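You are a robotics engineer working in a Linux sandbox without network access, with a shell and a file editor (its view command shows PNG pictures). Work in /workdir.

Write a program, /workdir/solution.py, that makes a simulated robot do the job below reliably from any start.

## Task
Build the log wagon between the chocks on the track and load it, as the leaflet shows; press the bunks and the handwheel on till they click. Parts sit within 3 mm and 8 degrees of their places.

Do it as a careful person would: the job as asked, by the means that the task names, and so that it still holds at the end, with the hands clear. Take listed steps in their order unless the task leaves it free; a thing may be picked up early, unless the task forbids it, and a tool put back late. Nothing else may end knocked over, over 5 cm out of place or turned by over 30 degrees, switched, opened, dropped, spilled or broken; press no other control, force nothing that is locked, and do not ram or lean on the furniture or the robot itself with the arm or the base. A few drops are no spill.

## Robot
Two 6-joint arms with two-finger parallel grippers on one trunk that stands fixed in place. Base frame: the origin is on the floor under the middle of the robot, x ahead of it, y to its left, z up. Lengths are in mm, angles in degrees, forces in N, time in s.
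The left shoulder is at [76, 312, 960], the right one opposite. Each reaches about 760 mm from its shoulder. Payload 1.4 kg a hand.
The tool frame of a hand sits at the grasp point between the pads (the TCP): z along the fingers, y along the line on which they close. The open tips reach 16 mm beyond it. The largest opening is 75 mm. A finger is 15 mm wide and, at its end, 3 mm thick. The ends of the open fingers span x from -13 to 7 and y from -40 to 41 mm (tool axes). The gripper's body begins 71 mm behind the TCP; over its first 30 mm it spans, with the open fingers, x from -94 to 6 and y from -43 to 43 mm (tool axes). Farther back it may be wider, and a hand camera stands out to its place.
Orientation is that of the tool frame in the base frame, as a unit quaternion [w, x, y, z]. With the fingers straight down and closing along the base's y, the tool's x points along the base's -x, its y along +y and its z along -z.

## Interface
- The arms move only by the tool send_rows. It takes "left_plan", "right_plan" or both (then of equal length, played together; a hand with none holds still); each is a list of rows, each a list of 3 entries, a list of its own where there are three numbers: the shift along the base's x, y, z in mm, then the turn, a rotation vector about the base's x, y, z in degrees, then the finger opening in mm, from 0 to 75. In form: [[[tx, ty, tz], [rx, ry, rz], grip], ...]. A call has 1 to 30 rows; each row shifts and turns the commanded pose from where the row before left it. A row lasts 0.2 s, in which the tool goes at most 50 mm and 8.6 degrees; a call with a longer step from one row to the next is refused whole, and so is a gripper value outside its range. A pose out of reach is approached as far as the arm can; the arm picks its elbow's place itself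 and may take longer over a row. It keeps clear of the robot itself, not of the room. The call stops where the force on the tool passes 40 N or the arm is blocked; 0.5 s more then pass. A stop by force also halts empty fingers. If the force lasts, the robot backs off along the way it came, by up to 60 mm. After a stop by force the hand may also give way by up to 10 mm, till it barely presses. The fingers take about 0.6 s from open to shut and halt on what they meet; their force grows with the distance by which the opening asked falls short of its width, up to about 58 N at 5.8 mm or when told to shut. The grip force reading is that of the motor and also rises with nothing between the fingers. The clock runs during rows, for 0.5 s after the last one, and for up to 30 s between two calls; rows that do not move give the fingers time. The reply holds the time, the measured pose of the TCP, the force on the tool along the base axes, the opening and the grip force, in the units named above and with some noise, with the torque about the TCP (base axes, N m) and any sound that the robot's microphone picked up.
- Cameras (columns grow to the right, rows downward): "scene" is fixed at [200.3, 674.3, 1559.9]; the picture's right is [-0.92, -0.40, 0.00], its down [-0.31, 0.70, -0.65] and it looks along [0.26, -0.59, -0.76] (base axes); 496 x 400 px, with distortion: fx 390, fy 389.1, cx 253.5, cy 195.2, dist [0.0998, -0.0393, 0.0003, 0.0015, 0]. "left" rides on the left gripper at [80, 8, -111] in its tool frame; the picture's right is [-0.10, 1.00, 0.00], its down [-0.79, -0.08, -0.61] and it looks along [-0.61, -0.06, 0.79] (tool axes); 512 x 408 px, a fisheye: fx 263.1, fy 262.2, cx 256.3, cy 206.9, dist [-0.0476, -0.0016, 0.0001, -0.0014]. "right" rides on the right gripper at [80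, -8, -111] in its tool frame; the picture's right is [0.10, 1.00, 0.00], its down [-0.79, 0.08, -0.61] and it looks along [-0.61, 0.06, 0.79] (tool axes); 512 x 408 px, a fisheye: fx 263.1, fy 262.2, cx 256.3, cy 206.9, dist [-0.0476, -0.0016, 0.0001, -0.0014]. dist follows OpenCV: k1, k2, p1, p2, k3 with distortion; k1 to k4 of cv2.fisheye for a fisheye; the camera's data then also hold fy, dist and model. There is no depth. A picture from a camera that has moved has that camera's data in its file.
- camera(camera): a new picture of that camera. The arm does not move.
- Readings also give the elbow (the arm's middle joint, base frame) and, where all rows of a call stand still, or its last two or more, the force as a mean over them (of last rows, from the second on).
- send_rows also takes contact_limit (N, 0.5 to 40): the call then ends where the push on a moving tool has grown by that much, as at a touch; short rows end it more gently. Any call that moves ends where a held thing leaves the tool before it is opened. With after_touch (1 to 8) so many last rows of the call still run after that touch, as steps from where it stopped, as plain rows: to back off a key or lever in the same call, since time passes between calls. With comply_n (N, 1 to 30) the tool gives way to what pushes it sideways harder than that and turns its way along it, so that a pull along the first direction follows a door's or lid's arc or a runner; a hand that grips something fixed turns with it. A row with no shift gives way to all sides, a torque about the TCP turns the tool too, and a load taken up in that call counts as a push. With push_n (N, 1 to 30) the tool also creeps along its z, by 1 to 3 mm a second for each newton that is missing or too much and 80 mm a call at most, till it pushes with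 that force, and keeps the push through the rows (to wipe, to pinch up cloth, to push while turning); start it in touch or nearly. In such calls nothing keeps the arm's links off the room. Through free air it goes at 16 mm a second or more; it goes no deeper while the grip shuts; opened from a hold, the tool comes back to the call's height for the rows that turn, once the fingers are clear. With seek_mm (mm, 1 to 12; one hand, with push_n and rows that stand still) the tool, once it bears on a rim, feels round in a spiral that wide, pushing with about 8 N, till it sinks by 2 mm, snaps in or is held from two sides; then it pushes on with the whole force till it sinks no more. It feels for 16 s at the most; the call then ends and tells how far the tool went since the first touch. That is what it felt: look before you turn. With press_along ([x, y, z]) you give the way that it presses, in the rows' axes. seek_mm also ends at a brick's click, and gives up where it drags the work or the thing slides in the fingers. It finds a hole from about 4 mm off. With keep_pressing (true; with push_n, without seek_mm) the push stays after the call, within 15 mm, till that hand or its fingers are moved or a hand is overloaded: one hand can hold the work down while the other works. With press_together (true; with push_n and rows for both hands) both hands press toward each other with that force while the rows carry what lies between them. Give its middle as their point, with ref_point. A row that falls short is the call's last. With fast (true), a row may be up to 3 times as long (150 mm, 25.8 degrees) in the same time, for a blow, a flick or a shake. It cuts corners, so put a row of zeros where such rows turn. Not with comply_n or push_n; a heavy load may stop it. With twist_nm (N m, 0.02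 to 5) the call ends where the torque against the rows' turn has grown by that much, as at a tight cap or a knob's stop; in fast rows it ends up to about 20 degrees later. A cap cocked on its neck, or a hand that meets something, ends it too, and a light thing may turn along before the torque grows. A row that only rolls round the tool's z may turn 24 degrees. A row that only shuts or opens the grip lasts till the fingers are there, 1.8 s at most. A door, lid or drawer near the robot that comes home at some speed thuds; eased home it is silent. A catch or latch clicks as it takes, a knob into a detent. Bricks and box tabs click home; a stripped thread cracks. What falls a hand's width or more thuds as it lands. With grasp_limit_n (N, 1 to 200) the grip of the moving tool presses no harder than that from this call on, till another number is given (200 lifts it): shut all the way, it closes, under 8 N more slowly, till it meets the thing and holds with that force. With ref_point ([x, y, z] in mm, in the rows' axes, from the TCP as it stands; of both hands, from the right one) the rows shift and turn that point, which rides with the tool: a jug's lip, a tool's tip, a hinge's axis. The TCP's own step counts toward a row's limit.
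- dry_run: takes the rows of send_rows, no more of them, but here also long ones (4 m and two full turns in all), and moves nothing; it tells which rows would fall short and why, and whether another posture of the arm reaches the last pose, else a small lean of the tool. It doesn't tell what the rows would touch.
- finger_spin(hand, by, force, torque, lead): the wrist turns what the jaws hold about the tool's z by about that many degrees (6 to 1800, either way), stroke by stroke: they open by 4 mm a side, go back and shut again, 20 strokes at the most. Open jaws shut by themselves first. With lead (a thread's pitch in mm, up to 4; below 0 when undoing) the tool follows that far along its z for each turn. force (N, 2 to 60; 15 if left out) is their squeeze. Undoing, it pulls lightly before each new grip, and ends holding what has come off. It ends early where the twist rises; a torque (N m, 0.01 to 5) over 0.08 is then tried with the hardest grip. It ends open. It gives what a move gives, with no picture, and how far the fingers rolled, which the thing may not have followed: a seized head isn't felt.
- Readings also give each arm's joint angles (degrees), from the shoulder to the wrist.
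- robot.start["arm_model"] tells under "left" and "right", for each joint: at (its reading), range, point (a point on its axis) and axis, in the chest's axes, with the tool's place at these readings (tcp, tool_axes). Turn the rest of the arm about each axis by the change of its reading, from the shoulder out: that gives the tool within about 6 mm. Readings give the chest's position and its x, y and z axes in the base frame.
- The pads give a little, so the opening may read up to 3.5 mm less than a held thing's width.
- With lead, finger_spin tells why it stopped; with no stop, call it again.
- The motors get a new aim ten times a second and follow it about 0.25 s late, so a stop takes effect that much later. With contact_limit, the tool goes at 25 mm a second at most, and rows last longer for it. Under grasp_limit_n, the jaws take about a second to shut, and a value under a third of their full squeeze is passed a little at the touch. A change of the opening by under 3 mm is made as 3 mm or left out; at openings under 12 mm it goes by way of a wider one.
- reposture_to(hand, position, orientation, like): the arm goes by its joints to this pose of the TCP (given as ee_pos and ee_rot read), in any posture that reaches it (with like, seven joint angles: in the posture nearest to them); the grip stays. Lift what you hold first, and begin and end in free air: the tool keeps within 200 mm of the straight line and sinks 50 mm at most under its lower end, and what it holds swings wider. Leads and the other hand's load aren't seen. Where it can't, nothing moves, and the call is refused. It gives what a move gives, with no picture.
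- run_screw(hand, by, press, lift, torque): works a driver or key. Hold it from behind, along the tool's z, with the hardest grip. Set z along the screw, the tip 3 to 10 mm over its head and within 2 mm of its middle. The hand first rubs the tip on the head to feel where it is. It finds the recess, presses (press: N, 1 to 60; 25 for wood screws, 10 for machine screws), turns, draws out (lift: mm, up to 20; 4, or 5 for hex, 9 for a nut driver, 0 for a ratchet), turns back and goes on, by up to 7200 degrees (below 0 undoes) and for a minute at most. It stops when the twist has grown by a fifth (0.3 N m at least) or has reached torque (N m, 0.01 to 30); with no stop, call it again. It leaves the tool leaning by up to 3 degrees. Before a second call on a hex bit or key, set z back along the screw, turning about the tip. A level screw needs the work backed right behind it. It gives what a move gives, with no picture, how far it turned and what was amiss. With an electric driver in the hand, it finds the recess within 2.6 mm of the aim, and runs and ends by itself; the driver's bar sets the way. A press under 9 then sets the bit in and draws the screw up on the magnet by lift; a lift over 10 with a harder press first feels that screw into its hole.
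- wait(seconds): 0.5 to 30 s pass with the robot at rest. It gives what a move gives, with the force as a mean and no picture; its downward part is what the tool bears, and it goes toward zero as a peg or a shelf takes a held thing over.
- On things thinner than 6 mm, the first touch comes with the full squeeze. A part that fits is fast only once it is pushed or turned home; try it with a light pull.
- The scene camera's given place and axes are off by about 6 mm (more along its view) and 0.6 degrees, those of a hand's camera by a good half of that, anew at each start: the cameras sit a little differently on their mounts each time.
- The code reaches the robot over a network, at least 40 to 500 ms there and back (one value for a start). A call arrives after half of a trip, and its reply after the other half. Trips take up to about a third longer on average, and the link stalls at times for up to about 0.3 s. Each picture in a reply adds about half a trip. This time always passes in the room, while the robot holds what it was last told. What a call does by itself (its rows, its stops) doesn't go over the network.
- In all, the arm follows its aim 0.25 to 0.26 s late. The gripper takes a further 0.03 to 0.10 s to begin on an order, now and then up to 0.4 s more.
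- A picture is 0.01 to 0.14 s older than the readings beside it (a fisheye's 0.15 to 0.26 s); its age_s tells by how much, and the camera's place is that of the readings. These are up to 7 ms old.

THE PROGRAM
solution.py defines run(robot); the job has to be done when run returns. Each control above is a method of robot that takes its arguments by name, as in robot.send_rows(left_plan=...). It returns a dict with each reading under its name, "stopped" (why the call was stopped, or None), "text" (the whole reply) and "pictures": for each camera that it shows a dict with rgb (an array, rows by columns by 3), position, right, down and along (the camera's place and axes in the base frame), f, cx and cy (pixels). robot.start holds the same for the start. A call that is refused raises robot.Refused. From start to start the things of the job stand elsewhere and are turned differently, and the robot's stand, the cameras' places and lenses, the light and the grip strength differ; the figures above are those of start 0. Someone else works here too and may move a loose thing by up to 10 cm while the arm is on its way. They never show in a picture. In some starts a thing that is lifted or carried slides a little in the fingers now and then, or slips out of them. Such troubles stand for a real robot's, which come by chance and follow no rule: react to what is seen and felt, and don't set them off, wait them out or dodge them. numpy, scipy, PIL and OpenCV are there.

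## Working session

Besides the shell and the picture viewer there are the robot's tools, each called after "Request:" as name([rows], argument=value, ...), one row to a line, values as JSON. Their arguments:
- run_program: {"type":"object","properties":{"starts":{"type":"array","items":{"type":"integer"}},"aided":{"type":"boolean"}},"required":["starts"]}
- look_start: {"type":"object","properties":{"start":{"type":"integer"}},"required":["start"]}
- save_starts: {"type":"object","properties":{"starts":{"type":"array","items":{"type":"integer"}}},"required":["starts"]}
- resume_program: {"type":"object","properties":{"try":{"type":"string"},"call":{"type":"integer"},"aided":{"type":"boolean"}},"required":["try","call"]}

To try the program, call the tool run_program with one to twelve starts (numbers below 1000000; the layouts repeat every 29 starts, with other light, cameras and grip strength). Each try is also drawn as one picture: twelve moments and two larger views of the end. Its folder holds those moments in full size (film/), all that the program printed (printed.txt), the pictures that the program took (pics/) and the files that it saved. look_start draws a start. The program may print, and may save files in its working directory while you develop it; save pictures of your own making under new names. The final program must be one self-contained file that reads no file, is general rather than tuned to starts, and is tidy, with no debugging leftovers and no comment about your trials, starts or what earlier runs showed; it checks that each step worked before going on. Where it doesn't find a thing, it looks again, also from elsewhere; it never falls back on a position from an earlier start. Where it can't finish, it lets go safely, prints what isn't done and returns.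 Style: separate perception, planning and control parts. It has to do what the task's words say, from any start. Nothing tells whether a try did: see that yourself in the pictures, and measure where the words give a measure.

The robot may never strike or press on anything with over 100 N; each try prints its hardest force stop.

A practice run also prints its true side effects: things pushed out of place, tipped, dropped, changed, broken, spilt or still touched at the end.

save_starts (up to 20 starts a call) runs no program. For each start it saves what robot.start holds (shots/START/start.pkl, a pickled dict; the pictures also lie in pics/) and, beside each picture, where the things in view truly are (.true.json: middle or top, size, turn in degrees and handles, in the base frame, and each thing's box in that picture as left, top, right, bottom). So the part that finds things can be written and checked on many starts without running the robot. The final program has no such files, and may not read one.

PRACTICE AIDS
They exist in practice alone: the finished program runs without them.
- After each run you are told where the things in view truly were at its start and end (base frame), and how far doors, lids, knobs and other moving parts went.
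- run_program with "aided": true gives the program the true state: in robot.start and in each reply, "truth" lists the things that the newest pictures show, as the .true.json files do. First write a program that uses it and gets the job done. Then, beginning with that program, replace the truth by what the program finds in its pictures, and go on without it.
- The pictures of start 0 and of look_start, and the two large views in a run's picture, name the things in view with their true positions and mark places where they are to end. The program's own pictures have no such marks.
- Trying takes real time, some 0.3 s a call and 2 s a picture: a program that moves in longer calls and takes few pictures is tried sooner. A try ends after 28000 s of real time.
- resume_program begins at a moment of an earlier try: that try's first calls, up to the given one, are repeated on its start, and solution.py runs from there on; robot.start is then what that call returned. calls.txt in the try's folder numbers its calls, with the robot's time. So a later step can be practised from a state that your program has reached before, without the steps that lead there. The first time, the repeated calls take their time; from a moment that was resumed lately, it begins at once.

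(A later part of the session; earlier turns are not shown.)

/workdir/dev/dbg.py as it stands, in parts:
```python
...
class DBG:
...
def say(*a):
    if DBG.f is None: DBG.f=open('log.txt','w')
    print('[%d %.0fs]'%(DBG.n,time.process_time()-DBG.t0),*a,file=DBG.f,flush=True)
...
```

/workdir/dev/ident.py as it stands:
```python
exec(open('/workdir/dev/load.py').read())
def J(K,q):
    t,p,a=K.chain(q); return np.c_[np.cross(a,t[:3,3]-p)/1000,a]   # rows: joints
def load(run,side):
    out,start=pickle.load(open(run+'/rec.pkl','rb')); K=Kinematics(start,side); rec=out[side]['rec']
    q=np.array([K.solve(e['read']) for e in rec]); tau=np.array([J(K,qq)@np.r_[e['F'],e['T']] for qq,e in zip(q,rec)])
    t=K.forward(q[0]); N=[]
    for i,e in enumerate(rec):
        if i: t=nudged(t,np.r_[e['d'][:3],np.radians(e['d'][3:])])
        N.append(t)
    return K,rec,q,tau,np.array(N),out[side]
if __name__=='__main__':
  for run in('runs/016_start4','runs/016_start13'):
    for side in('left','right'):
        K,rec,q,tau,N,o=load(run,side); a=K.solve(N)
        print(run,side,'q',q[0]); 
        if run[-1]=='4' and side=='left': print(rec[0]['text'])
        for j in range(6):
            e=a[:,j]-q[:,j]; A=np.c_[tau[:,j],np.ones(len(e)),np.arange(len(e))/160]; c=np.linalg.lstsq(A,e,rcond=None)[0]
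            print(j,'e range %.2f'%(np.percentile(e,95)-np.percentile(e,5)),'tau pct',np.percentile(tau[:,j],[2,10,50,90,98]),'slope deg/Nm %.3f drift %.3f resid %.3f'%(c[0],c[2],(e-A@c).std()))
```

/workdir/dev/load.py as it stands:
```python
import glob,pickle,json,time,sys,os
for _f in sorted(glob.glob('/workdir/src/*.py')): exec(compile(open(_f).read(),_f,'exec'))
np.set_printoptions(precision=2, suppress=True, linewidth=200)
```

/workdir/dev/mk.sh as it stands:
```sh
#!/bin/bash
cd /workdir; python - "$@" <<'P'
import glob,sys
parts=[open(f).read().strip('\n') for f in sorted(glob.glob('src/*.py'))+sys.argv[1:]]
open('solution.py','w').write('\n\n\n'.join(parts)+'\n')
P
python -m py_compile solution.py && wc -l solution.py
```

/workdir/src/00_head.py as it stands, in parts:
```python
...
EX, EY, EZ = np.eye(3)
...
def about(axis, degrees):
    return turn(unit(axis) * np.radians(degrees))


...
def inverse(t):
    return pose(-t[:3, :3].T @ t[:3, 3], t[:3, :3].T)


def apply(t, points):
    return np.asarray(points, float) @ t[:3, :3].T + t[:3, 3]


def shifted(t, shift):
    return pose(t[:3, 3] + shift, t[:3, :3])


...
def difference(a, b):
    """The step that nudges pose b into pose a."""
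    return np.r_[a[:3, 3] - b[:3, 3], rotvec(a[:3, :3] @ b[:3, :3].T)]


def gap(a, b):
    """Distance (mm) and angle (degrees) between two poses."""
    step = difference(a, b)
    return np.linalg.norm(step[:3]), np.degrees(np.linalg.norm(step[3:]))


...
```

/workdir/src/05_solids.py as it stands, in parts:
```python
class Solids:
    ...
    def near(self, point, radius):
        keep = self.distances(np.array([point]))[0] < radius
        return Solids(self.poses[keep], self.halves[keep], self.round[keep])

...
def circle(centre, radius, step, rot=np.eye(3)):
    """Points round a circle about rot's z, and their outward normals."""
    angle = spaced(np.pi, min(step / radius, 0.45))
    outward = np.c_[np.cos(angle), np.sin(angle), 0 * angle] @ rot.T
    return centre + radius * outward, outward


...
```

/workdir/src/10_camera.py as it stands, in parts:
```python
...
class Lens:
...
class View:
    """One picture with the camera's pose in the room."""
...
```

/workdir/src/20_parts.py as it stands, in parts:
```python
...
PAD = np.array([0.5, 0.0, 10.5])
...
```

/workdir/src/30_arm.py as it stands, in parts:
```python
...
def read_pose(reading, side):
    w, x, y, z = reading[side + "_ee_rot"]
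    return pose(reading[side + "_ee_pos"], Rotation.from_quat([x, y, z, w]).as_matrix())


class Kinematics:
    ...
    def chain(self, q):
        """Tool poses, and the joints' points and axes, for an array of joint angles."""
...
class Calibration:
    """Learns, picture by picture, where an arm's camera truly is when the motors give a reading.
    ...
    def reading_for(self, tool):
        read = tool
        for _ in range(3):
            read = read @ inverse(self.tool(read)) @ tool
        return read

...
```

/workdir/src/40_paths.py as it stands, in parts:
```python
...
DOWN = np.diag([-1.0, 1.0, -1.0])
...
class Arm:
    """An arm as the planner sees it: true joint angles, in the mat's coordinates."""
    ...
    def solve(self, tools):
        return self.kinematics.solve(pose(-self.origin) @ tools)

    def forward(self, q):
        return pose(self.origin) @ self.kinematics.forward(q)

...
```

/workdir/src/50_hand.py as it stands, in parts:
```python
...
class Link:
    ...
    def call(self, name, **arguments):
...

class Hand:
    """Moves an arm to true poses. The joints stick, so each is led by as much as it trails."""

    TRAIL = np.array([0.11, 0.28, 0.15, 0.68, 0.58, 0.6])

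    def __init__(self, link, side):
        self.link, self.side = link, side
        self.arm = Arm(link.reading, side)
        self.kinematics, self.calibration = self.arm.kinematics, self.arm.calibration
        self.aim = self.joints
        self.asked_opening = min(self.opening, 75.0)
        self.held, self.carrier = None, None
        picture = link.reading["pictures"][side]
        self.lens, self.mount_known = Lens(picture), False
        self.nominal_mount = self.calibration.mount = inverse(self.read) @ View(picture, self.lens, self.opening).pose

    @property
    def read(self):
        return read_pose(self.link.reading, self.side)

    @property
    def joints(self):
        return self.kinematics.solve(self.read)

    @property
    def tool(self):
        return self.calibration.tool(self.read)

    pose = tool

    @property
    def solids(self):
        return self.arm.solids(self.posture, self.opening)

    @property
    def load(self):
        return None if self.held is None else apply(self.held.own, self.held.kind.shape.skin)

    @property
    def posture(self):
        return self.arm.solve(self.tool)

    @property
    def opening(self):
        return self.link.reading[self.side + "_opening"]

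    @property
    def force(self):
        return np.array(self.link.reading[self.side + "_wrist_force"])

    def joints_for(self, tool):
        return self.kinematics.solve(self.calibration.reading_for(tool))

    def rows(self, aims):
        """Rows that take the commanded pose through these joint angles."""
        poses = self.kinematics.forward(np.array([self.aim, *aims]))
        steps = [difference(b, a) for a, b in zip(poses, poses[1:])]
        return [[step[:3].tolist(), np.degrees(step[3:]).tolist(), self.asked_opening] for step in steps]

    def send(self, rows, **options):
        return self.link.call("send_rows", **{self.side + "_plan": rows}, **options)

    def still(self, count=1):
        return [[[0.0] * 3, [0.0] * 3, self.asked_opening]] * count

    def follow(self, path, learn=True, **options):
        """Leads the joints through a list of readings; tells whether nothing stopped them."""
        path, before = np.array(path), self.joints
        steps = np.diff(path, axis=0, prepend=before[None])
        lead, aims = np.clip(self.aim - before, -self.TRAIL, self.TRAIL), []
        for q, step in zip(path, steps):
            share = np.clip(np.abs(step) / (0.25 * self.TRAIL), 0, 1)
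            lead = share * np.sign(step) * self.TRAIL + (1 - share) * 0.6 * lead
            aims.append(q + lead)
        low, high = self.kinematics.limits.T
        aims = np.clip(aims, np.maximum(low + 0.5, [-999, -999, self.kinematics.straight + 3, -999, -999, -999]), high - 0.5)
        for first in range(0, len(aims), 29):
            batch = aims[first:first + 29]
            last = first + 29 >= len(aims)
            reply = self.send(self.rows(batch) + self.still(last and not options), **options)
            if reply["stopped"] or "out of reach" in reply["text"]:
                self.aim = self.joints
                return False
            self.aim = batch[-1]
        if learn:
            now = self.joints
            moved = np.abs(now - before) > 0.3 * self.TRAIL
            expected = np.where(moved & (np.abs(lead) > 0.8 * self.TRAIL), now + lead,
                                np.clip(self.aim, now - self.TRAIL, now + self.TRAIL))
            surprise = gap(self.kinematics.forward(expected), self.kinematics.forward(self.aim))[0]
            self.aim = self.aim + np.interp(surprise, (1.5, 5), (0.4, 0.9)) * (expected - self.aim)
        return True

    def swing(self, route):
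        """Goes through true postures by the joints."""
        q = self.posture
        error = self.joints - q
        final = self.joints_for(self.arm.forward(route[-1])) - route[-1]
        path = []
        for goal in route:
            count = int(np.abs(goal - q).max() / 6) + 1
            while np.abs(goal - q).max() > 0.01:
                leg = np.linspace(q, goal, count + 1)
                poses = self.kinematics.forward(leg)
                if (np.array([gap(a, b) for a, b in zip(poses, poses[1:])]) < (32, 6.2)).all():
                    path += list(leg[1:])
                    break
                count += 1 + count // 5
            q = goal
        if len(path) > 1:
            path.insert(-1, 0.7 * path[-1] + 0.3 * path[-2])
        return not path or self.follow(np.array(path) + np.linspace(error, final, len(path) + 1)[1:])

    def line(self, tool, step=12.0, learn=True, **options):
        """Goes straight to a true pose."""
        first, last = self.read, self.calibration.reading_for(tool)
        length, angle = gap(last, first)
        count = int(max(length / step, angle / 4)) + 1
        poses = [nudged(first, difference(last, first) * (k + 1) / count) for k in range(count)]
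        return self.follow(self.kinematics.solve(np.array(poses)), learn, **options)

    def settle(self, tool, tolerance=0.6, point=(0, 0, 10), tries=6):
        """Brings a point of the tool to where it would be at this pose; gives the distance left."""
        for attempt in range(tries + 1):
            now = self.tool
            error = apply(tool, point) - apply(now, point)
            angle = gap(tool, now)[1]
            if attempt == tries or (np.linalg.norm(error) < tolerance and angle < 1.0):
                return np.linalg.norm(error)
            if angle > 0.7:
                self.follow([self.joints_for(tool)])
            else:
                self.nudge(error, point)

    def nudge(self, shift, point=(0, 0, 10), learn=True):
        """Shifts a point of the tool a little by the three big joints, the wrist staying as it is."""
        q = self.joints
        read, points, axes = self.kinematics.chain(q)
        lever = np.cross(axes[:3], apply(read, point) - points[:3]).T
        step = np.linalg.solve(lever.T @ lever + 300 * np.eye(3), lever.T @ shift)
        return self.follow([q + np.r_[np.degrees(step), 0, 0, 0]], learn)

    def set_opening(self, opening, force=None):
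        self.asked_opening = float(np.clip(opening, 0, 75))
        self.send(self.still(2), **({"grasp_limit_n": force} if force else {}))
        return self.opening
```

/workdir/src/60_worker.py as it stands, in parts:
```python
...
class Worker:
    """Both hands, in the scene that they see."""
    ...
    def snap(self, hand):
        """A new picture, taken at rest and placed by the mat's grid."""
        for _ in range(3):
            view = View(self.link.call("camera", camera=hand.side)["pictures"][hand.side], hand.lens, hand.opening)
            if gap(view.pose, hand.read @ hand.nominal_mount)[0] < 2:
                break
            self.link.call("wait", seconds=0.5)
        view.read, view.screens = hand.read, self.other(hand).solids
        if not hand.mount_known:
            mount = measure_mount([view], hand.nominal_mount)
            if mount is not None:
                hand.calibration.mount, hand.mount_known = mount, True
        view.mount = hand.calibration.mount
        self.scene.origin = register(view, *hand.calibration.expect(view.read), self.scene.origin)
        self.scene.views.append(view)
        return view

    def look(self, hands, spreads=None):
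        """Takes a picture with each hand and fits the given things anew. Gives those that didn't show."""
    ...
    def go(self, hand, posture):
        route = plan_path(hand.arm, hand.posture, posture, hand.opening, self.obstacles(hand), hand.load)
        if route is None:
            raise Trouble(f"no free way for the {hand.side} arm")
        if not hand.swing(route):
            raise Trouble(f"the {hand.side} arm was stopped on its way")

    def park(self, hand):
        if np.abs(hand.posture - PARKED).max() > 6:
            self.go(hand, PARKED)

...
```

View /workdir/v/a.png

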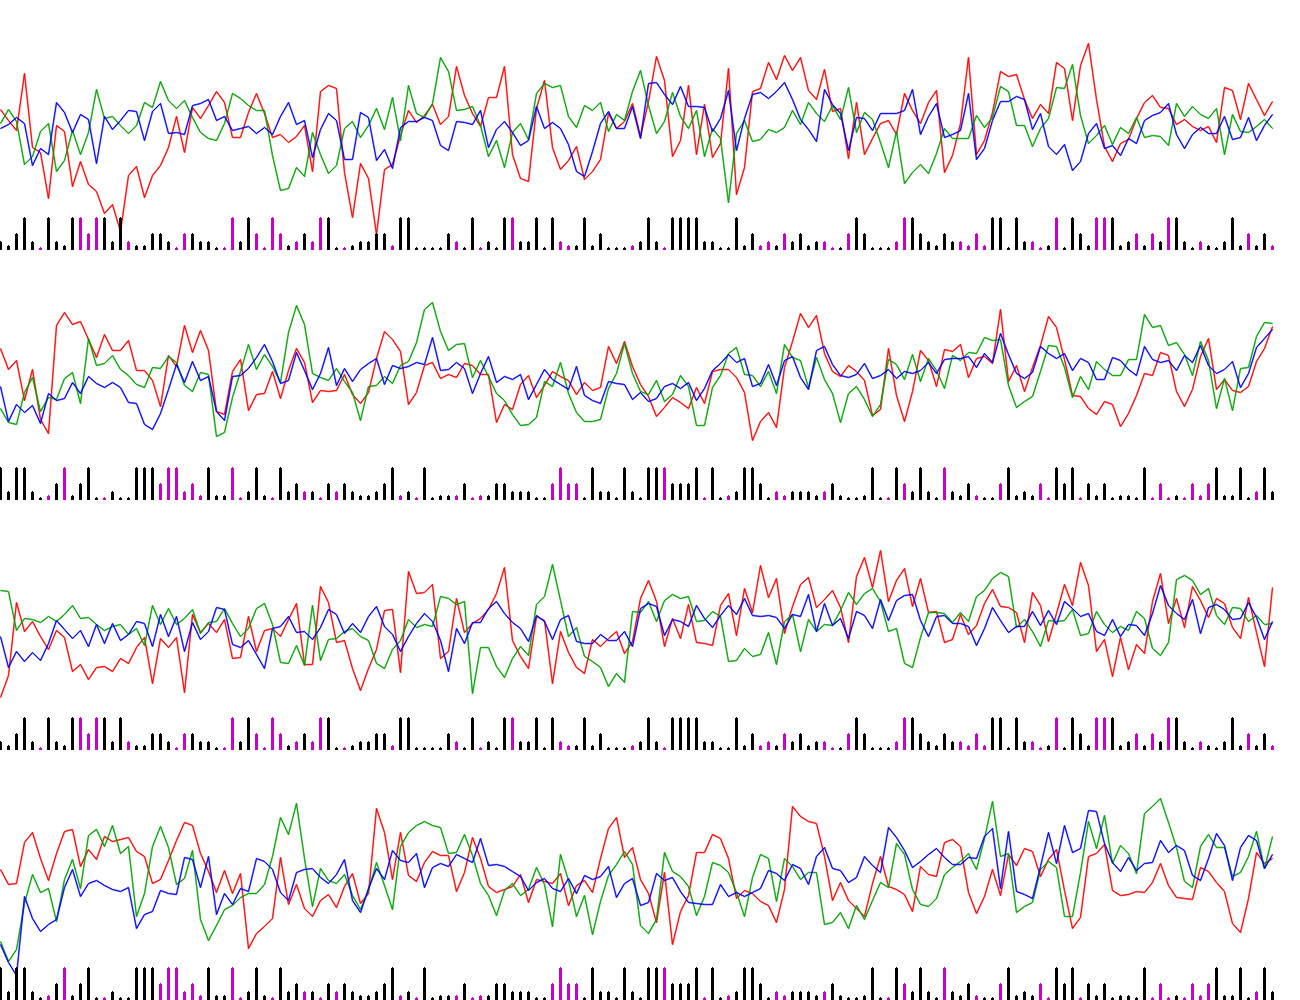

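```bash
cd /workdir && cat > /tmp/t2.py <<'E'
__name__='x'
exec(open('/workdir/dev/ident.py').read())
from scipy.optimize import least_squares
DS=[]
for run,side in(('runs/016_start4','left'),('runs/016_start13','right'),('runs/016_start13','left'),('runs/016_start4','right')):
    K,rec,q,tau,N,o=load(run,side)
    S=[i for i in range(160) if 'cam' in rec[i]]; D=np.array([difference(rec[i]['cam']@inverse(o['mount']),rec[i]['read2']) for i in S])
    Jm=np.radians(J(K,q[S].mean(0))*[1000,1000,1000,1,1,1]).T
    F=np.array([r['keys'][side+'_mean force'] for r in rec]); T=np.array([r['T'] for r in rec])
    DS.append((q,S,D,Jm,np.c_[F,T]))
    dj=np.linalg.solve(Jm,(D-D.mean(0)).T).T; print('joint std',dj.std(0))
W=np.array([1,1,1,200,200,200])
def hist(q,b,mode):
    s=np.zeros(6); H=[]
    for x in np.diff(q,axis=0,prepend=q[:1]):
        s=np.clip(s+x/b,-1,1) if mode=='play' else np.sign(x)+(s-np.sign(x))*np.exp(-abs(x)/b)
        H.append(s)
    return np.array(H)
def res(p,ds,mode):
    out=[]
    for q,S,D,Jm,X in ds:
        r=D+(hist(q,np.abs(p[:6]),mode)[S]*p[6:12])@Jm.T; A=np.c_[np.ones(len(S)),q[S,:4]]; r=r-A@np.linalg.lstsq(A,r,rcond=None)[0]; out.append(r*W)
    return np.concatenate(out)
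for mode in('play','dahl'):
    for ds in [DS]+[[d] for d in DS]:
        r=least_squares(lambda p:res(p,ds,mode).ravel(),np.r_[[0.1]*6,[0.1]*6]); print(mode,'b',np.round(r.x[:6],3).tolist(),'g',np.round(r.x[6:],3).tolist(),res(r.x,ds,mode).std(0))
E
python /tmp/t2.py
```

```text
joint std [0.14 0.07 0.07 0.09 0.08 0.07]
joint std [0.12 0.09 0.13 0.15 0.09 0.06]
joint std [0.14 0.07 0.07 0.08 0.09 0.05]
joint std [0.12 0.07 0.07 0.08 0.09 0.07]
play b [0.157, 0.07, 0.095, 0.071, 0.121, 0.086] g [0.151, 0.054, 0.005, 0.011, 0.107, 0.056] [0.16 0.16 0.18 0.14 0.16 0.15]
play b [0.164, 0.077, 0.056, 0.154, 0.125, 0.117] g [0.149, 0.055, -0.002, 0.011, 0.098, 0.05] [0.15 0.17 0.19 0.1  0.13 0.14]
play b [0.156, 0.029, 0.029, 0.066, 0.109, 0.082] g [0.155, 0.048, 0.015, 0.017, 0.102, 0.06] [0.16 0.15 0.16 0.18 0.19 0.11]
play b [0.151, 0.108, 0.097, 0.072, 0.165, 0.046] g [0.148, 0.063, 0.011, 0.015, 0.134, 0.039] [0.14 0.14 0.16 0.09 0.14 0.15]
play b [0.155, 0.088, 0.44, 0.01, 0.111, 0.094] g [0.154, 0.057, 0.006, 0.011, 0.116, 0.073] [0.17 0.16 0.19 0.16 0.15 0.14]
dahl b [0.19, 0.085, 0.167, 0.104, 0.176, 0.088] g [0.182, 0.061, 0.008, 0.014, 0.149, 0.062] [0.18 0.19 0.17 0.15 0.15 0.16]
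dahl b [0.196, 0.087, 0.107, 0.193, 0.173, 0.065] g [0.183, 0.063, 0.002, 0.012, 0.146, 0.047] [0.16 0.2  0.18 0.1  0.13 0.15]
dahl b [0.211, 0.043, 0.036, 0.059, 0.151, 0.088] g [0.194, 0.054, 0.017, 0.017, 0.127, 0.069] [0.2  0.15 0.15 0.17 0.18 0.12]
dahl b [0.173, 0.137, 0.162, 0.145, 0.397, 0.044] g [0.173, 0.07, 0.015, 0.02, 0.269, 0.042] [0.15 0.18 0.16 0.11 0.15 0.15]
dahl b [0.193, 0.067, -0.395, 0.051, 0.145, 0.129] g [0.187, 0.055, 0.002, 0.012, 0.149, 0.092] [0.19 0.19 0.17 0.17 0.16 0.16]
```

```bash
cd /workdir && cat > /tmp/t2.py <<'E'
__name__='x'
exec(open('/workdir/dev/ident.py').read())
from scipy.optimize import least_squares, minimize
DS=[]
for run,side in(('runs/016_start4','left'),('runs/016_start13','right'),('runs/016_start13','left'),('runs/016_start4','right')):
    K,rec,q,tau,N,o=load(run,side); a=K.solve(N)
    Jm=np.radians(J(K,q.mean(0))*[1000,1000,1000,1,1,1]).T
    F=np.array([r['keys'][side+'_mean force'] for r in rec]); T=np.array([r['T'] for r in rec])
    t3=[]
    for qq,f,t in zip(q,F,T):
        Jp=J(K,qq)[:,:3]; t3.append(np.r_[np.linalg.solve(Jp[:3].T,Jp.T@Jp@f),J(K,qq)[3:,3:]@t])
    t3=np.array(t3); t3-=t3.mean(0)
    DS.append((q,a,Jm,t3,np.array([np.linalg.norm(r['d'][:3]) for r in rec]),np.array([r['n'] for r in rec]),np.array([r['d'][3:].any() for r in rec])))
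def predict(p,j,d):
    q,a,Jm,t3,size,n,rot=d; T,g,slow,kf,gf,soft=p; out=np.zeros(len(q)); mean=(q-a)[:,j].mean(); b=mean
    for i in range(1,len(q)):
        b=b+slow*(mean-b)*min(1,size[i]/4); x=a[i,j]+b-q[i-1,j]
        out[i]=q[i-1,j]+(x-np.clip(x,-T,T))+soft*np.clip(a[i,j]-a[i-1,j],-T,T)
        dq=q[i,j]-q[i-1,j]; lo,hi=q[i,j]-T-a[i,j],q[i,j]+T-a[i,j]
        tgt=hi if dq>0.04 else lo if dq<-0.04 else min(max(b,lo),hi)
        b+=g*(tgt-b); b+=gf*(q[i,j]-kf*t3[i,j]-a[i,j]-b)
    return out
P=[]
for j in range(6):
    f=lambda p:np.concatenate([(predict(p,j,d)-d[0][:,j])[3:] for d in DS]); sc=[.3,.3,.1,6,6,6][j]
    best=min((least_squares(f,[T,0.5,0.3,sc,0.2,0.1],loss='soft_l1',f_scale=0.1) for T in(0.1,0.3,0.6)),key=lambda r:r.cost); P.append(best.x)
    nof=min((least_squares(lambda p:f(np.r_[p[:3],0,0,p[3]]),[T,0.5,0.3,0.1],loss='soft_l1',f_scale=0.1) for T in(0.1,0.3,0.6)),key=lambda r:r.cost)
    print(j,'T g slow kf gf soft',best.x,'rms %.3f'%best.fun.std(),'| no F',nof.x,'rms %.3f'%nof.fun.std())
E=np.concatenate([np.array([predict(P[j],j,d)-d[0][:,j] for j in range(6)]).T[3:] for d in DS]); print(np.corrcoef(E.T))
C=np.concatenate([np.array([predict(P[j],j,d)-d[0][:,j] for j in range(6)]).T[3:]@d[2][:3].T for d in DS]); size,n,rot=[np.concatenate([d[k][3:] for d in DS]) for k in(4,5,6)]
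for nn in(1,4):
    for s in(0.3,1,2,4,8): m=(n==nn)&(abs(size-s)<.01)&~rot; print(nn,s,C[m].std(0),np.median(abs(C[m]),0))
print('rot',C[rot].std(0))
E
python /tmp/t2.py
```

```text
0 T g slow kf gf soft [ 0.12 -0.12  0.24  0.13  0.35  0.45] rms 0.080 | no F [ 0.04  0.67  0.36 -0.37] rms 0.082
1 T g slow kf gf soft [0.28 0.32 0.41 0.66 0.13 0.17] rms 0.103 | no F [0.29 0.33 0.34 0.18] rms 0.104
2 T g slow kf gf soft [ 0.14  0.26  0.32  0.1   0.57 -0.12] rms 0.167 | no F [ 0.13  0.65  0.35 -0.21] rms 0.171
3 T g slow kf gf soft [ 0.55  0.08  0.34 11.73  0.27 -0.01] rms 0.149 | no F [0.58 0.11 0.12 0.02] rms 0.156
4 T g slow kf gf soft [ 0.58 -0.3   0.93  4.9   0.19  0.2 ] rms 0.095 | no F [ 0.62 -0.17  1.09  0.23] rms 0.097
5 T g slow kf gf soft [ 0.56 -0.03  0.2   9.53  0.13  0.12] rms 0.095 | no F [0.58 0.06 0.2  0.13] rms 0.098
[[ 1.    0.   -0.03  0.04  0.45  0.39]
 [ 0.    1.   -0.68  0.38  0.08 -0.02]
 [-0.03 -0.68  1.   -0.65 -0.08 -0.06]
 [ 0.04  0.38 -0.65  1.    0.09  0.07]
 [ 0.45  0.08 -0.08  0.09  1.    0.33]
 [ 0.39 -0.02 -0.06  0.07  0.33  1.  ]]
1 0.3 [0.3  0.28 0.3 ] [0.11 0.11 0.09]
1 1 [0.46 0.43 0.41] [0.27 0.25 0.29]
1 2 [0.61 0.47 0.5 ] [0.39 0.32 0.34]
1 4 [0.84 0.72 0.64] [0.42 0.41 0.41]
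1 8 [0.67 0.59 0.65] [0.44 0.36 0.56]
4 0.3 [0.36 0.43 0.28] [0.36 0.19 0.17]
4 1 [0.51 0.53 0.39] [0.4  0.32 0.16]
4 2 [0.68 0.47 0.46] [0.57 0.31 0.32]
4 4 [0.65 0.4  0.56] [0.48 0.33 0.37]
4 8 [0.59 0.72 0.64] [0.43 0.42 0.49]
rot [0.78 0.66 0.62]
```

```bash
cd /workdir && python - <<'E'
s=open('src/50_hand.py').read()
head=s[:s.index('class Hand:')]
open('src/50_hand.py','w').write(head+'''class Hand:
    """Moves an arm to true poses.

    A joint follows its motor with some play, and the motor trails its aim by its friction, so each joint
    is led by both. The aims are kept with a slow offset in them; a quicker one fades as the arm moves."""

    PLAY = np.array([0.15, 0.055, 0.0, 0.0, 0.11, 0.06])
    TRAIL = np.array([0.08, 0.28, 0.13, 0.58, 0.6, 0.58])

    def __init__(self, link, side):
        self.link, self.side = link, side
        self.arm = Arm(link.reading, side)
        self.kinematics, self.calibration = self.arm.kinematics, self.arm.calibration
        self.aim, self.wander, self.last_joints = self.motors, np.zeros(6), self.motors
        self.asked_opening = min(self.opening, 75.0)
        self.held, self.carrier = None, None
        picture = link.reading["pictures"][side]
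        self.lens, self.mount_known = Lens(picture), False
        self.nominal_mount = self.calibration.mount = inverse(self.read) @ View(picture, self.lens, self.opening).pose

    @property
    def motors(self):
        return self.kinematics.solve(read_pose(self.link.reading, self.side))

    @property
    def joints(self):
        motors = self.motors
        self.last_joints = np.clip(self.last_joints, motors - self.PLAY, motors + self.PLAY)
        return self.last_joints

    @property
    def read(self):
        return self.kinematics.forward(self.joints)

    @property
    def tool(self):
        return self.calibration.tool(self.read)

    pose = tool

    @property
    def solids(self):
        return self.arm.solids(self.posture, self.opening)

    @property
    def load(self):
        return None if self.held is None else apply(self.held.own, self.held.kind.shape.skin)

    @property
    def posture(self):
        return self.arm.solve(self.tool)

    @property
    def opening(self):
        return self.link.reading[self.side + "_opening"]

    @property
    def force(self):
        return np.array(self.link.reading[self.side + "_wrist_force"])

    def joints_for(self, tool):
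        return self.kinematics.solve(self.calibration.reading_for(tool))

    def rows(self, aims):
        """Rows that take the commanded pose through these joint angles."""
        poses = self.kinematics.forward(np.array([self.aim, *aims]))
        steps = [difference(b, a) for a, b in zip(poses, poses[1:])]
        return [[step[:3].tolist(), np.degrees(step[3:]).tolist(), self.asked_opening] for step in steps]

    def send(self, rows, **options):
        return self.link.call("send_rows", **{self.side + "_plan": rows}, **options)

    def still(self, count=1):
        return [[[0.0] * 3, [0.0] * 3, self.asked_opening]] * count

    def forget_aim(self):
        self.aim, self.wander = self.motors, np.zeros(6)

    def follow(self, path, learn=True, **options):
        """Leads the joints through a list of angles; tells whether nothing stopped them."""
        path, before, first_motors, slack = np.array(path), self.joints, self.motors, self.PLAY + self.TRAIL
        lead, aims = np.clip(self.aim + self.wander - before, -slack, slack), []
        for q, step in zip(path, np.diff(path, axis=0, prepend=before[None])):
            share = np.clip(np.abs(step) / (0.15 * slack), 0, 1)
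            lead = share * np.sign(step) * slack + (1 - share) * np.clip(lead, -0.5 * slack, 0.5 * slack)
            aims.append(q + lead)
        points = self.kinematics.forward(np.array([self.aim + self.wander, *aims]))[:, :3, 3]
        length = np.linalg.norm(np.diff(points, axis=0), axis=1).sum()
        self.wander = self.wander * np.exp(-length / 9)
        low, high = self.kinematics.limits.T
        low = np.maximum(low + 0.5, [-999, -999, self.kinematics.straight + 3, -999, -999, -999])
        aims = np.clip(aims - self.wander, low, high - 0.5)
        for first in range(0, len(aims), 29):
            batch = aims[first:first + 29]
            reply = self.send(self.rows(batch) + self.still(first + 29 >= len(aims) and not options), **options)
            if reply["stopped"] or "out of reach" in reply["text"]:
                self.forget_aim()
                return False
            self.aim = batch[-1]
        for q in path:
            self.last_joints = np.where(np.abs(q - path[-1]) > 1.5 * slack, q, self.last_joints)
        if learn:
            self._learn_aim(first_motors, lead, length)
        return True

    def _learn_aim(self, before, lead, length):
        """A motor that has moved tells where its aim lies; one that stuck, that it lies near."""
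        now, believed = self.motors, self.aim + self.wander
        slid = (np.abs(now - before) > 0.05) & ((length < 30) | (np.abs(lead) > 0.8 * self.TRAIL))
        way = np.sign(now - before if length < 30 else lead)
        surprise = np.where(slid, now + way * self.TRAIL, np.clip(believed, now - self.TRAIL, now + self.TRAIL)) - believed
        size = gap(self.kinematics.forward(believed + surprise), self.kinematics.forward(believed))[0]
        lasting = max(np.interp(length, (20, 150), (0.15, 0.6)), np.interp(size, (2, 6), (0.15, 0.8)))
        self.aim = self.aim + lasting * surprise
        self.wander = self.wander + (1 - lasting) * np.array([0.6, 0.3, 0.6, 0.1, 0, 0]) * surprise

'''+s[s.index('    def swing(self'):])
s=open('src/60_worker.py').read()
s=s.replace("if gap(view.pose, hand.read @ hand.nominal_mount)[0] < 2:","if gap(view.pose, hand.kinematics.forward(hand.motors) @ hand.nominal_mount)[0] < 2:")
open('src/60_worker.py','w').write(s)
E
cat > dev/ex11.py <<'E'
def run(robot):
    DBG.robot=robot; DBG.quiet=9; DBG.keep=False; w=Worker(robot); rng=np.random.default_rng(1)
    for h,p,yaw in ((w.left,(400,180,860),-20),(w.right,(480,-60,860),35)):
        if h is w.right:
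            k=Calibration.ORIGIN; h.calibration.state[k]=w.left.calibration.state[k]; h.calibration.covariance[k,k]=w.left.calibration.covariance[k,k]+np.eye(3)
        T=pose(p,about(EZ,yaw)@about(EY,-20)@DOWN)
        w.go(h,h.arm.solve(shifted(T,40*EZ))); w.look([h]); w.go(h,h.arm.solve(shifted(T,20*EZ))); w.look([h])
        E=[];E2=[];N=[]
        for k in range(10):
            G=shifted(T,np.r_[rng.normal(size=2)*5,0]); h.line(shifted(G,25*EZ)); h.line(shifted(G,6*EZ)); P=np.array([0,0,10.]); e=[]
            for j in range(6):
                err=apply(shifted(G,6*EZ),P)-apply(h.tool,P); e.append(np.linalg.norm(err[:2])); err[2]=min(err[2],0)
                if e[-1]<0.4: break
                h.nudge(err)
            say('settle',np.array(e)); N.append(len(e)); 
            if k%3==0: w.look([h])
            for j in range(5):
                err=apply(G,P)-apply(h.tool,P); err[:2]*=0.7; err[2]=-1.2; h.nudge(err); E2.append((apply(G,P)-apply(h.tool,P))[:2])
            say('   desc',np.linalg.norm(E2[-5:],axis=1),(h.tool-G)[2,3])
        say('N',np.mean(N),'desc rms',np.sqrt(np.mean(np.square(E2),0))); w.park(h)
E
dev/mk.sh dev/dbg.py dev/ex11.py
```

```text
1912 solution.py
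```

Request:
run_program(starts=[13])

```text
start 13: the program ran to its end; ended at 267 s after 235 calls; force stops 0; side effects: none; picture: runs/017_start13/film.png
truly, at the start (base frame, mm): wheelset middle [392.0, -69.0, 764.0], turned 51.0 degrees; wheelset middle [412.0, -172.0, 768.0], turned -90.0 degrees; wagon frame middle [500.0, 412.0, 785.0], turned -4.0 degrees; knuckle coupler middle [449.0, 292.0, 756.0], turned 177.0 degrees; knuckle coupler middle [582.0, 283.0, 756.0], turned -40.0 degrees; stake middle [372.0, 333.0, 783.0], turned -94.0 degrees; stake middle [408.0, 331.0, 783.0], turned -94.0 degrees; stake middle [445.0, 328.0, 783.0], turned -94.0 degrees; stake middle [482.0, 325.0, 783.0], turned -94.0 degrees; log middle [607.0, -186.0, 765.0], turned -90.0 degrees; log middle [551.0, -186.0, 765.0], turned -90.0 degrees; log middle [495.0, -186.0, 765.0], turned -90.0 degrees; log bunk middle [411.0, -226.0, 757.0], turned -90.0 degrees; log bunk middle [371.0, -300.0, 756.0], turned -164.0 degrees; brake handwheel middle [647.0, 331.0, 750.0], turned 100.0 degrees; wheel and log board middle [493.0, -186.0, 748.0], turned -90.0 degrees
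truly, at the end (base frame, mm): wheelset middle [392.0, -69.0, 764.0], turned 51.0 degrees; wheelset middle [412.0, -172.0, 768.0], turned -90.0 degrees; wagon frame middle [500.0, 412.0, 785.0], turned -4.0 degrees; knuckle coupler middle [449.0, 292.0, 756.0], turned 177.0 degrees; knuckle coupler middle [582.0, 283.0, 756.0], turned -40.0 degrees; stake middle [372.0, 333.0, 783.0], turned -94.0 degrees; stake middle [408.0, 331.0, 783.0], turned -94.0 degrees; stake middle [445.0, 328.0, 783.0], turned -94.0 degrees; stake middle [482.0, 325.0, 783.0], turned -94.0 degrees; log middle [607.0, -186.0, 765.0], turned -90.0 degrees; log middle [551.0, -186.0, 765.0], turned -90.0 degrees; log middle [495.0, -186.0, 765.0], turned -90.0 degrees; log bunk middle [411.0, -226.0, 757.0], turned -90.0 degrees; log bunk middle [371.0, -300.0, 756.0], turned -164.0 degrees; brake handwheel middle [647.0, 331.0, 750.0], turned 100.0 degrees; wagon frame board middle [497.0, 372.0, 752.0], turned -94.0 degrees
```

```bash
cd /workdir && cat runs/017_start13/log.txt | cut -c1-150
```

```text
[2 0s]   look 002 left share 0.96 innov [ 3.17  0.56  3.15  0.6  -0.99 -1.93] doubt 0.38
[4 0s]   look 004 left share 0.96 innov [0.08 0.6  0.14 0.07 0.1  0.01] doubt 0.31
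[12 0s] settle [0.96 2.5  2.91 1.6  0.51 0.84]
[13 0s]   look 013 left share 0.97 innov [ 0.46 -0.4  -0.06 -0.02 -0.05  0.05] doubt 0.29
[18 0s]    desc [1.93 0.89 0.07 0.09 1.26] -4.0186546148668185
[22 0s] settle [1.69 0.78 0.32]
[27 0s]    desc [0.28 0.38 0.38 0.2  0.6 ] -0.9222409532095526
[32 1s] settle [1.2  1.88 0.68 0.21]
[37 1s]    desc [2.61 1.42 1.46 2.27 0.8 ] -0.4493978562220491
[42 1s] settle [1.56 0.96 0.61 0.36]
[43 1s]   look 043 left share 0.97 innov [ 0.04  0.4   0.05  0.08 -0.01  0.06] doubt 0.28
[48 1s]    desc [0.1  0.11 0.58 0.35 0.42] 1.118318628360953
[55 1s] settle [0.96 0.56 0.48 1.09 1.21 0.34]
[60 1s]    desc [1.17 1.38 0.76 0.61 0.39] -1.2879032701625874
[64 1s] settle [0.64 1.21 0.24]
[69 1s]    desc [0.72 1.39 0.35 1.75 0.55] 0.09127824399024576
[73 1s] settle [0.9  1.41 0.27]
[74 1s]   look 074 left share 0.96 innov [ 0.2  -0.09 -0.05 -0.02 -0.1  -0.08] doubt 0.28
[79 1s]    desc [0.23 0.74 1.02 0.42 0.16] 0.14116504817809528
[87 1s] settle [1.94 1.73 1.19 1.38 2.41 1.56]
[92 1s]    desc [0.14 0.05 0.94 0.54 1.63] 0.010047073203168111
[98 1s] settle [1.07 0.88 1.07 0.74 0.32]
[103 1s]    desc [1.   0.27 0.21 0.77 0.92] -1.6181093615894042
[109 1s] settle [0.7  0.51 1.41 1.49 0.13]
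[110 1s]   look 110 left share 0.97 innov [ 0.06 -0.1  -0.01 -0.04  0.02  0.  ] doubt 0.28
[115 1s]    desc [1.1  0.18 0.15 1.03 0.1 ] -2.4311298383072426
[115 1s] N 4.5 desc rms [0.86 0.41]
[118 1s]   look 118 right share 0.97 innov [ 1.09 -0.21  4.92 -0.2  -1.27 -0.38] doubt 0.46
[120 2s]   look 120 right share 0.96 innov [-0.15  0.55  0.16 -0.03  0.03  0.13] doubt 0.35
[128 2s] settle [0.92 1.04 1.32 1.7  0.46 0.58]
[129 2s]   look 129 right share 0.96 innov [ 0.26 -0.17 -0.25 -0.06  0.01 -0.1 ] doubt 0.32
[134 2s]    desc [0.83 1.58 0.63 1.5  0.09] -4.085674664311455
[142 2s] settle [0.48 2.73 1.39 1.3  0.9  0.96]
[147 2s]    desc [0.83 0.12 2.36 0.52 1.08] -1.4666382550149137
[152 2s] settle [1.16 1.99 0.57 0.06]
[157 2s]    desc [0.92 2.64 2.54 1.66 1.75] 1.7321944303172359
[162 2s] settle [1.07 0.52 0.57 0.3 ]
[163 2s]   look 163 right share 0.97 innov [-0.    0.26  0.19  0.01 -0.04  0.1 ] doubt 0.31
[168 2s]    desc [0.13 0.23 0.29 1.22 0.58] -3.6618534366323274
[176 2s] settle [0.9  3.55 3.52 1.94 1.56 0.8 ]
[181 2s]    desc [3.14 0.95 0.52 0.41 0.31] -1.969494486789472
[187 2s] settle [0.65 1.81 1.03 1.65 0.24]
[192 2s]    desc [0.14 0.13 0.18 0.16 0.63] 2.0956953443062503
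[194 2s] settle [0.37]
[195 2s]   look 195 right share 0.97 innov [-0.11 -0.21 -0.02  0.01  0.06 -0.07] doubt 0.31
[200 2s]    desc [0.8  2.29 1.36 1.6  1.93] -2.0949978813857797
[208 2s] settle [1.56 1.36 1.19 0.88 1.43 0.69]
[213 2s]    desc [3.22 0.59 0.85 0.81 1.43] -2.609303867048993
[221 2s] settle [1.81 0.63 0.52 0.79 1.67 1.63]
[226 2s]    desc [1.62 1.29 0.15 0.33 3.4 ] -1.9217250411240911
[228 2s] settle [0.22]
[229 3s]   look 229 right share 0.97 innov [ 0.09  0.32  0.41  0.05 -0.08  0.04] doubt 0.31
[234 3s]    desc [0.83 1.31 1.84 1.45 0.43] -4.863853569008825
[234 3s] N 4.5 desc rms [1.21 0.73]
```

```bash
cd /workdir && cat > /tmp/t2.py <<'E'
__name__='x'
exec(open('/workdir/dev/ident.py').read())
ims=[]
run,side='runs/016_start4','left'
K,rec,q,tau,N,o=load(run,side); a=K.solve(N); a+=(q-a).mean(0); n=np.array([r['n'] for r in rec])
for j,sc in((0,70),(1,70),(2,45),(3,45)):
    im=np.full((280,1500,3),255,np.uint8); x=np.arange(100)*15
    for i in range(100): cv2.line(im,(i*15,0),(i*15,279),(235,235,235) if n[i]==1 else (255,220,255))
    for y,c in((a[:100,j],(0,0,255)),(q[:100,j],(255,0,0))):
        p=np.c_[x,140-(y-a[:100,j].mean())*sc].astype(np.int32); cv2.polylines(im,[p],False,c,1,cv2.LINE_AA)
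        for u in p: cv2.circle(im,tuple(u.tolist()),2,c,-1)
    ims.append(im)
cv2.imwrite('v/a.png',np.vstack(ims))
E
python /tmp/t2.py
```

```text
(no output)
```

View /workdir/v/a.png

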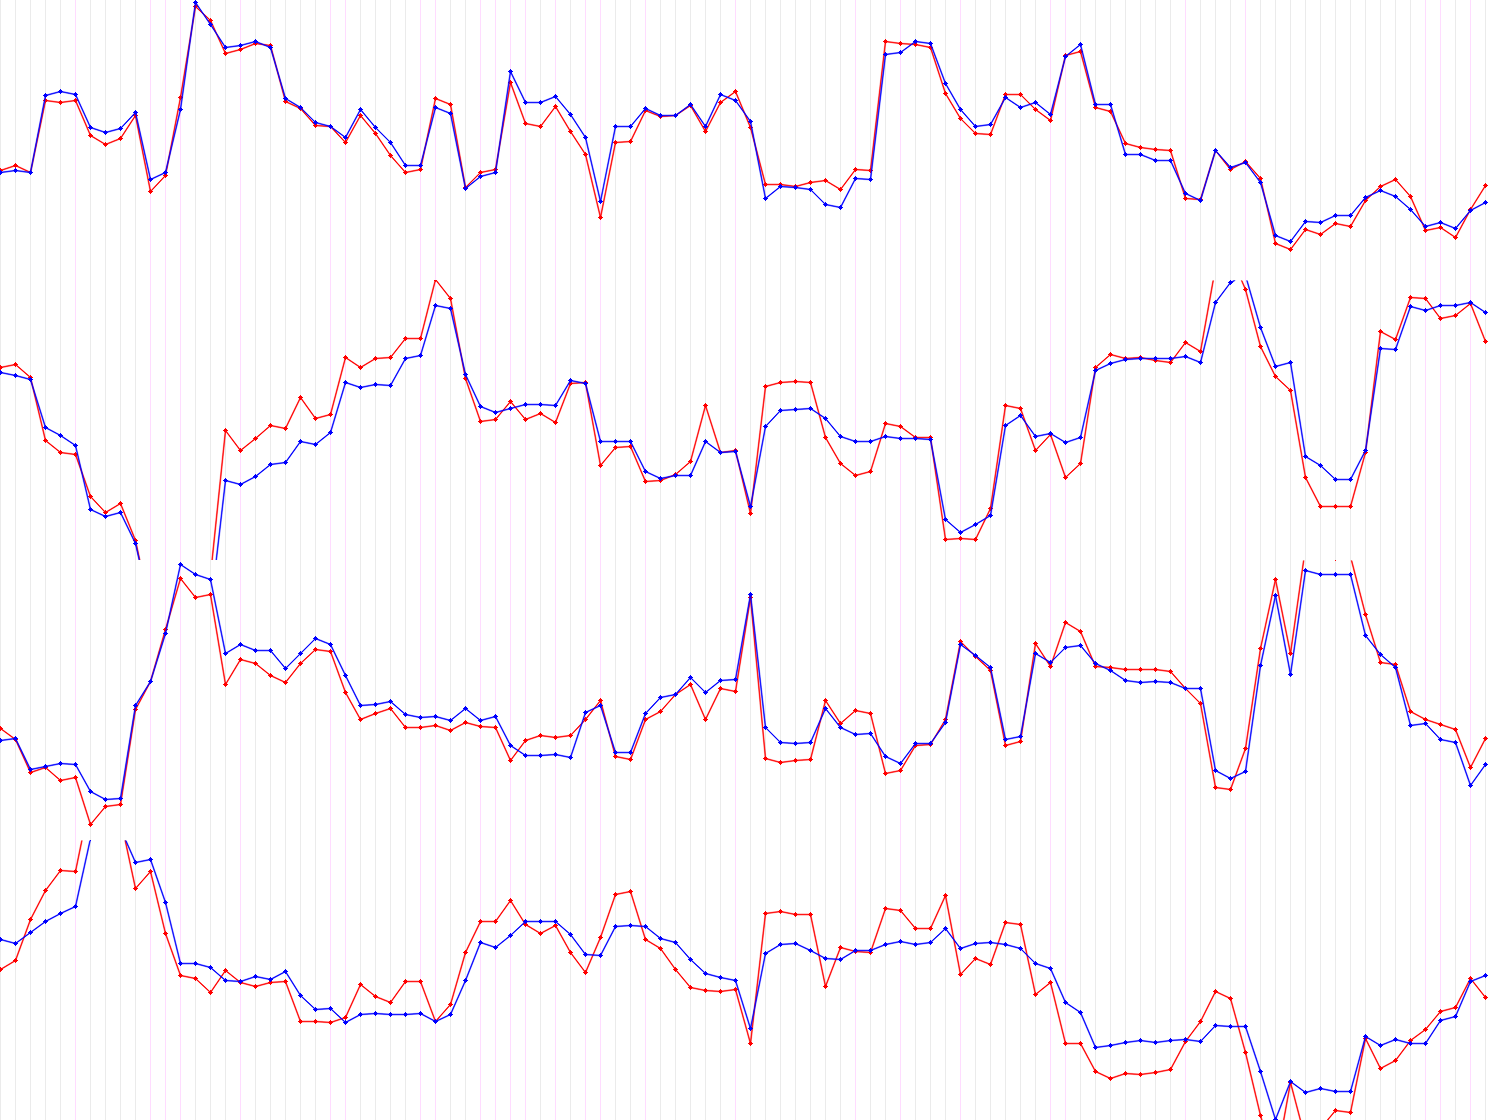

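```bash
cd /workdir && cat > dev/servosim.py <<'E'
__name__='x'
exec(open('/workdir/dev/ident.py').read())
K,rec,q,tau,N,o=load('runs/016_start13','right')
q0=K.solve(pose((480,-60,800),about(EZ,35)@about(EY,-20)@DOWN)); Jm=np.radians(J(K,q0)*[1000,1000,1000,1,1,1]).T; Ji=np.linalg.inv(Jm); Jp=Jm[:3]
T=np.array([0.08,0.28,0.13,0.58,0.6,0.58]); B=np.array([0.15,0.055,0,0,0.11,0.06]); rng=np.random.default_rng(0); print(Jp)
class Plant:
    def __init__(s):
        s.n=rng.normal(size=3)*.85; s.bias=rng.normal(size=6)*[.05,.1,.1,.15,.15,.15]; s.a=np.zeros(6); s.T=T*rng.uniform(.8,1.25); s.m=np.zeros(6); s.q=np.zeros(6)
        s.move(Ji[:,2]*10); s.move(-Ji[:,2]*10)
    def move(s,da):
        d=np.linalg.norm(Jp@da); r=np.exp(-d/8); s.n=r*s.n+.85*np.sqrt(1-r*r)*rng.normal(size=3); s.a=s.a+da
        e=s.a+s.bias+Ji[:,:3]@s.n; s.m=np.clip(s.m,e-s.T,e+s.T); s.q=np.clip(s.q,s.m-B,s.m+B)
    @property
    def p(s): return Jp@s.q+rng.normal(size=3)*0.07
class C:
    def __init__(s,p,lead,gain,cap,g,damp=300,thr=.15): s.p=p; s.aim=p.m+np.sign(-Ji[:,2])*T*[0,1,1,1,0,0]; s.w=np.zeros(6); s.k=(lead,gain,cap,g,damp,thr)
    def step(s,err):
        lead,gain,cap,g,damp,thr=s.k; p=s.p; L=Jp[:,:3]*57.3
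        st=np.r_[np.degrees(np.linalg.solve(L.T@L+damp*np.eye(3),L.T@err)),0,0,0]*gain; sl=T+B
        cur=np.clip(s.aim+s.w-p.q,-sl,sl); share=np.clip(abs(st)/(thr*sl),0,1)
        want=share*np.sign(st)*sl; room=want-cur
        da=st+lead*share*(np.sign(st)*sl-cur)
        da[3:]=-0.3*cur[3:]*(abs(cur[3:])>0.5*sl[3:])
        d=np.linalg.norm(Jp@da); da*=min(1,cap/(d+1e-9)); d=min(d,cap); w0=s.w; s.w=s.w*np.exp(-d/9); da=da+(w0-s.w)
        m0=p.m.copy(); p.move(da); s.aim=s.aim+da; now=p.m; b=s.aim+s.w
        sur=np.where(abs(now-m0)>.03,now+np.sign(now-m0)*T,np.clip(b,now-T,now+T))-b
        s.aim=s.aim+.15*sur; s.w=s.w+.85*g*sur*[1,1,1,.2,0,0]
def trial(*k):
    Ns=[];X=[];D=[]
    for t in range(300):
        p=Plant(); c=C(p,*k); G=p.p+rng.normal(size=3)*[1,1,.5]; mx=0
        for j in range(25):
            e=G-p.p; 
            if j: mx=max(mx,np.linalg.norm(e[:2]))
            if np.linalg.norm(e[:2])<.35 and abs(e[2])<1: break
            e[2]=np.sign(e[2])*max(abs(e[2])-.4,0); c.step(e)
        Ns.append(j); X.append(mx); z0=p.p[2]; n=0
        while p.p[2]>z0-5 and n<30: e=G-p.p; e[2]=-0.8; c.step(e); D.append((G-p.p)[:2]); n+=1
    print(k,'calls mean %.1f p95 %d'%(np.mean(Ns),np.percentile(Ns,95)),'max exc %.2f'%np.mean(X),'descent rms',np.sqrt(np.mean(np.square(D),0)),'steps %.1f'%(len(D)/300))
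for k in[(1,1,99,.6),(0,1,99,.6),(0,.7,99,.6),(0.2,.8,99,1),(0.4,.8,99,1),(0.6,.8,99,1),(0.4,.8,1.5,1),(0.4,.8,2.5,1),(0.6,.8,2,1),(0.6,.8,2,1,300,.4),(0.4,.8,2,1,300,.4),(0.8,.8,2,1,300,.8),(0.4,.8,2,1,3000,.4),(0.4,.6,2,1,300,.4),(0.4,1,2,1,300,.4)]: trial(*k)
E
python dev/servosim.py
```

```text
[[-4.19 -2.43 -5.18 -3.66  1.44 -0.44]
 [ 7.33 -1.38 -2.94 -2.07 -2.52  0.63]
 [ 0.   -8.09 -4.75 -0.71 -0.02 -0.  ]]
(1, 1, 99, 0.6) calls mean 6.6 p95 20 max exc 1.59 descent rms [0.84 0.55] steps 6.9
(0, 1, 99, 0.6) calls mean 10.4 p95 24 max exc 1.58 descent rms [0.64 0.47] steps 10.0
(0, 0.7, 99, 0.6) calls mean 11.2 p95 24 max exc 1.56 descent rms [0.59 0.43] steps 14.2
(0.2, 0.8, 99, 1) calls mean 7.5 p95 18 max exc 1.33 descent rms [0.6  0.41] steps 11.4
(0.4, 0.8, 99, 1) calls mean 6.8 p95 16 max exc 1.35 descent rms [0.64 0.41] steps 10.8
(0.6, 0.8, 99, 1) calls mean 6.0 p95 16 max exc 1.30 descent rms [0.63 0.42] steps 9.9
(0.4, 0.8, 1.5, 1) calls mean 7.4 p95 20 max exc 1.39 descent rms [0.64 0.43] steps 12.1
(0.4, 0.8, 2.5, 1) calls mean 6.6 p95 17 max exc 1.34 descent rms [0.64 0.43] steps 11.2
(0.6, 0.8, 2, 1) calls mean 7.0 p95 18 max exc 1.36 descent rms [0.63 0.42] steps 10.8
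(0.6, 0.8, 2, 1, 300, 0.4) calls mean 7.1 p95 18 max exc 1.34 descent rms [0.61 0.43] steps 10.6
(0.4, 0.8, 2, 1, 300, 0.4) calls mean 7.3 p95 17 max exc 1.37 descent rms [0.6  0.41] steps 11.0
(0.8, 0.8, 2, 1, 300, 0.8) calls mean 7.1 p95 20 max exc 1.31 descent rms [0.6  0.42] steps 11.4
(0.4, 0.8, 2, 1, 3000, 0.4) calls mean 6.9 p95 18 max exc 1.37 descent rms [0.57 0.41] steps 11.0
(0.4, 0.6, 2, 1, 300, 0.4) calls mean 7.0 p95 17 max exc 1.29 descent rms [0.56 0.38] steps 14.2
(0.4, 1, 2, 1, 300, 0.4) calls mean 7.1 p95 17 max exc 1.43 descent rms [0.64 0.45] steps 9.2
```

```bash
cd /workdir && python - <<'E'
def sub(f,a,b):
    s=open(f).read(); assert a in s,(f,a); open(f,'w').write(s.replace(a,b))
f='src/50_hand.py'
sub(f,'''    def follow(self, path, learn=True, **options):
        """Leads the joints through a list of angles; tells whether nothing stopped them."""
        path, before, first_motors, slack = np.array(path), self.joints, self.motors, self.PLAY + self.TRAIL
        lead, aims = np.clip(self.aim + self.wander - before, -slack, slack), []
        for q, step in zip(path, np.diff(path, axis=0, prepend=before[None])):
            share = np.clip(np.abs(step) / (0.15 * slack), 0, 1)
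            lead = share * np.sign(step) * slack + (1 - share) * np.clip(lead, -0.5 * slack, 0.5 * slack)
''','''    def follow(self, path, learn=True, boldness=1.0, **options):
        """Leads the joints through a list of angles; tells whether nothing stopped them."""
        path, before, first_motors, slack = np.array(path), self.joints, self.motors, self.PLAY + self.TRAIL
        lead, aims = np.clip(self.aim + self.wander - before, -slack, slack), []
        for q, step in zip(path, np.diff(path, axis=0, prepend=before[None])):
            share = np.clip(np.abs(step) / (0.3 * slack), 0, 1) * np.where(np.abs(step) > slack, 1, boldness)
            lead = share * np.sign(step) * slack + (1 - share) * lead * np.where(step == 0, 0.8, 1)
''')
sub(f,"np.array([0.6, 0.3, 0.6, 0.1, 0, 0])","np.array([0.9, 0.7, 0.9, 0.2, 0, 0])")
sub(f,"slid = (np.abs(now - before) > 0.05)","slid = (np.abs(now - before) > 0.04)")
s=open(f).read()
a=s.index('    def settle(self'); b=s.index('    def set_opening')
s=s[:a]+'''    def nudge(self, shift, point, learn=True):
        """Shifts a point of the tool a little by the three big joints, the wrist staying as it is."""
        q = self.joints
        read, points, axes = self.kinematics.chain(q)
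        lever = np.cross(axes[:3], apply(read, point) - points[:3]).T
        step = np.linalg.solve(lever.T @ lever + 2000 * np.eye(3), lever.T @ shift)
        return self.follow([q + np.r_[0.8 * np.degrees(step), 0, 0, 0]], learn, boldness=0.5)

    def settle(self, tool, tolerance=0.7, point=PAD, tries=14):
        """Brings a point of the tool to where it would be at this pose; tells whether it got there.

        Its height may be off by twice the tolerance."""
        for attempt in range(tries):
            error, angle = apply(tool, point) - apply(self.tool, point), gap(tool, self.tool)[1]
            if angle > 1.2 and attempt < 4 or np.linalg.norm(error) > 5:
                self.line(tool)
            elif np.linalg.norm(error * [1, 1, 0.5]) > tolerance:
                self.nudge(error, point)
            else:
                return True
        return False

'''+s[b:]
open(f,'w').write(s)
E
dev/mk.sh dev/dbg.py dev/ex11.py; sed -i 's/range(6):$/range(14):/' dev/ex11.py; sed -i 's/h.nudge(err)/h.nudge(err,P)/; s/err\[:2\]\*=0.7; err\[2\]=-1.2/err[2]=-1.2/' dev/ex11.py; dev/mk.sh dev/dbg.py dev/ex11.py
```

```text
1913 solution.py
1913 solution.py
```

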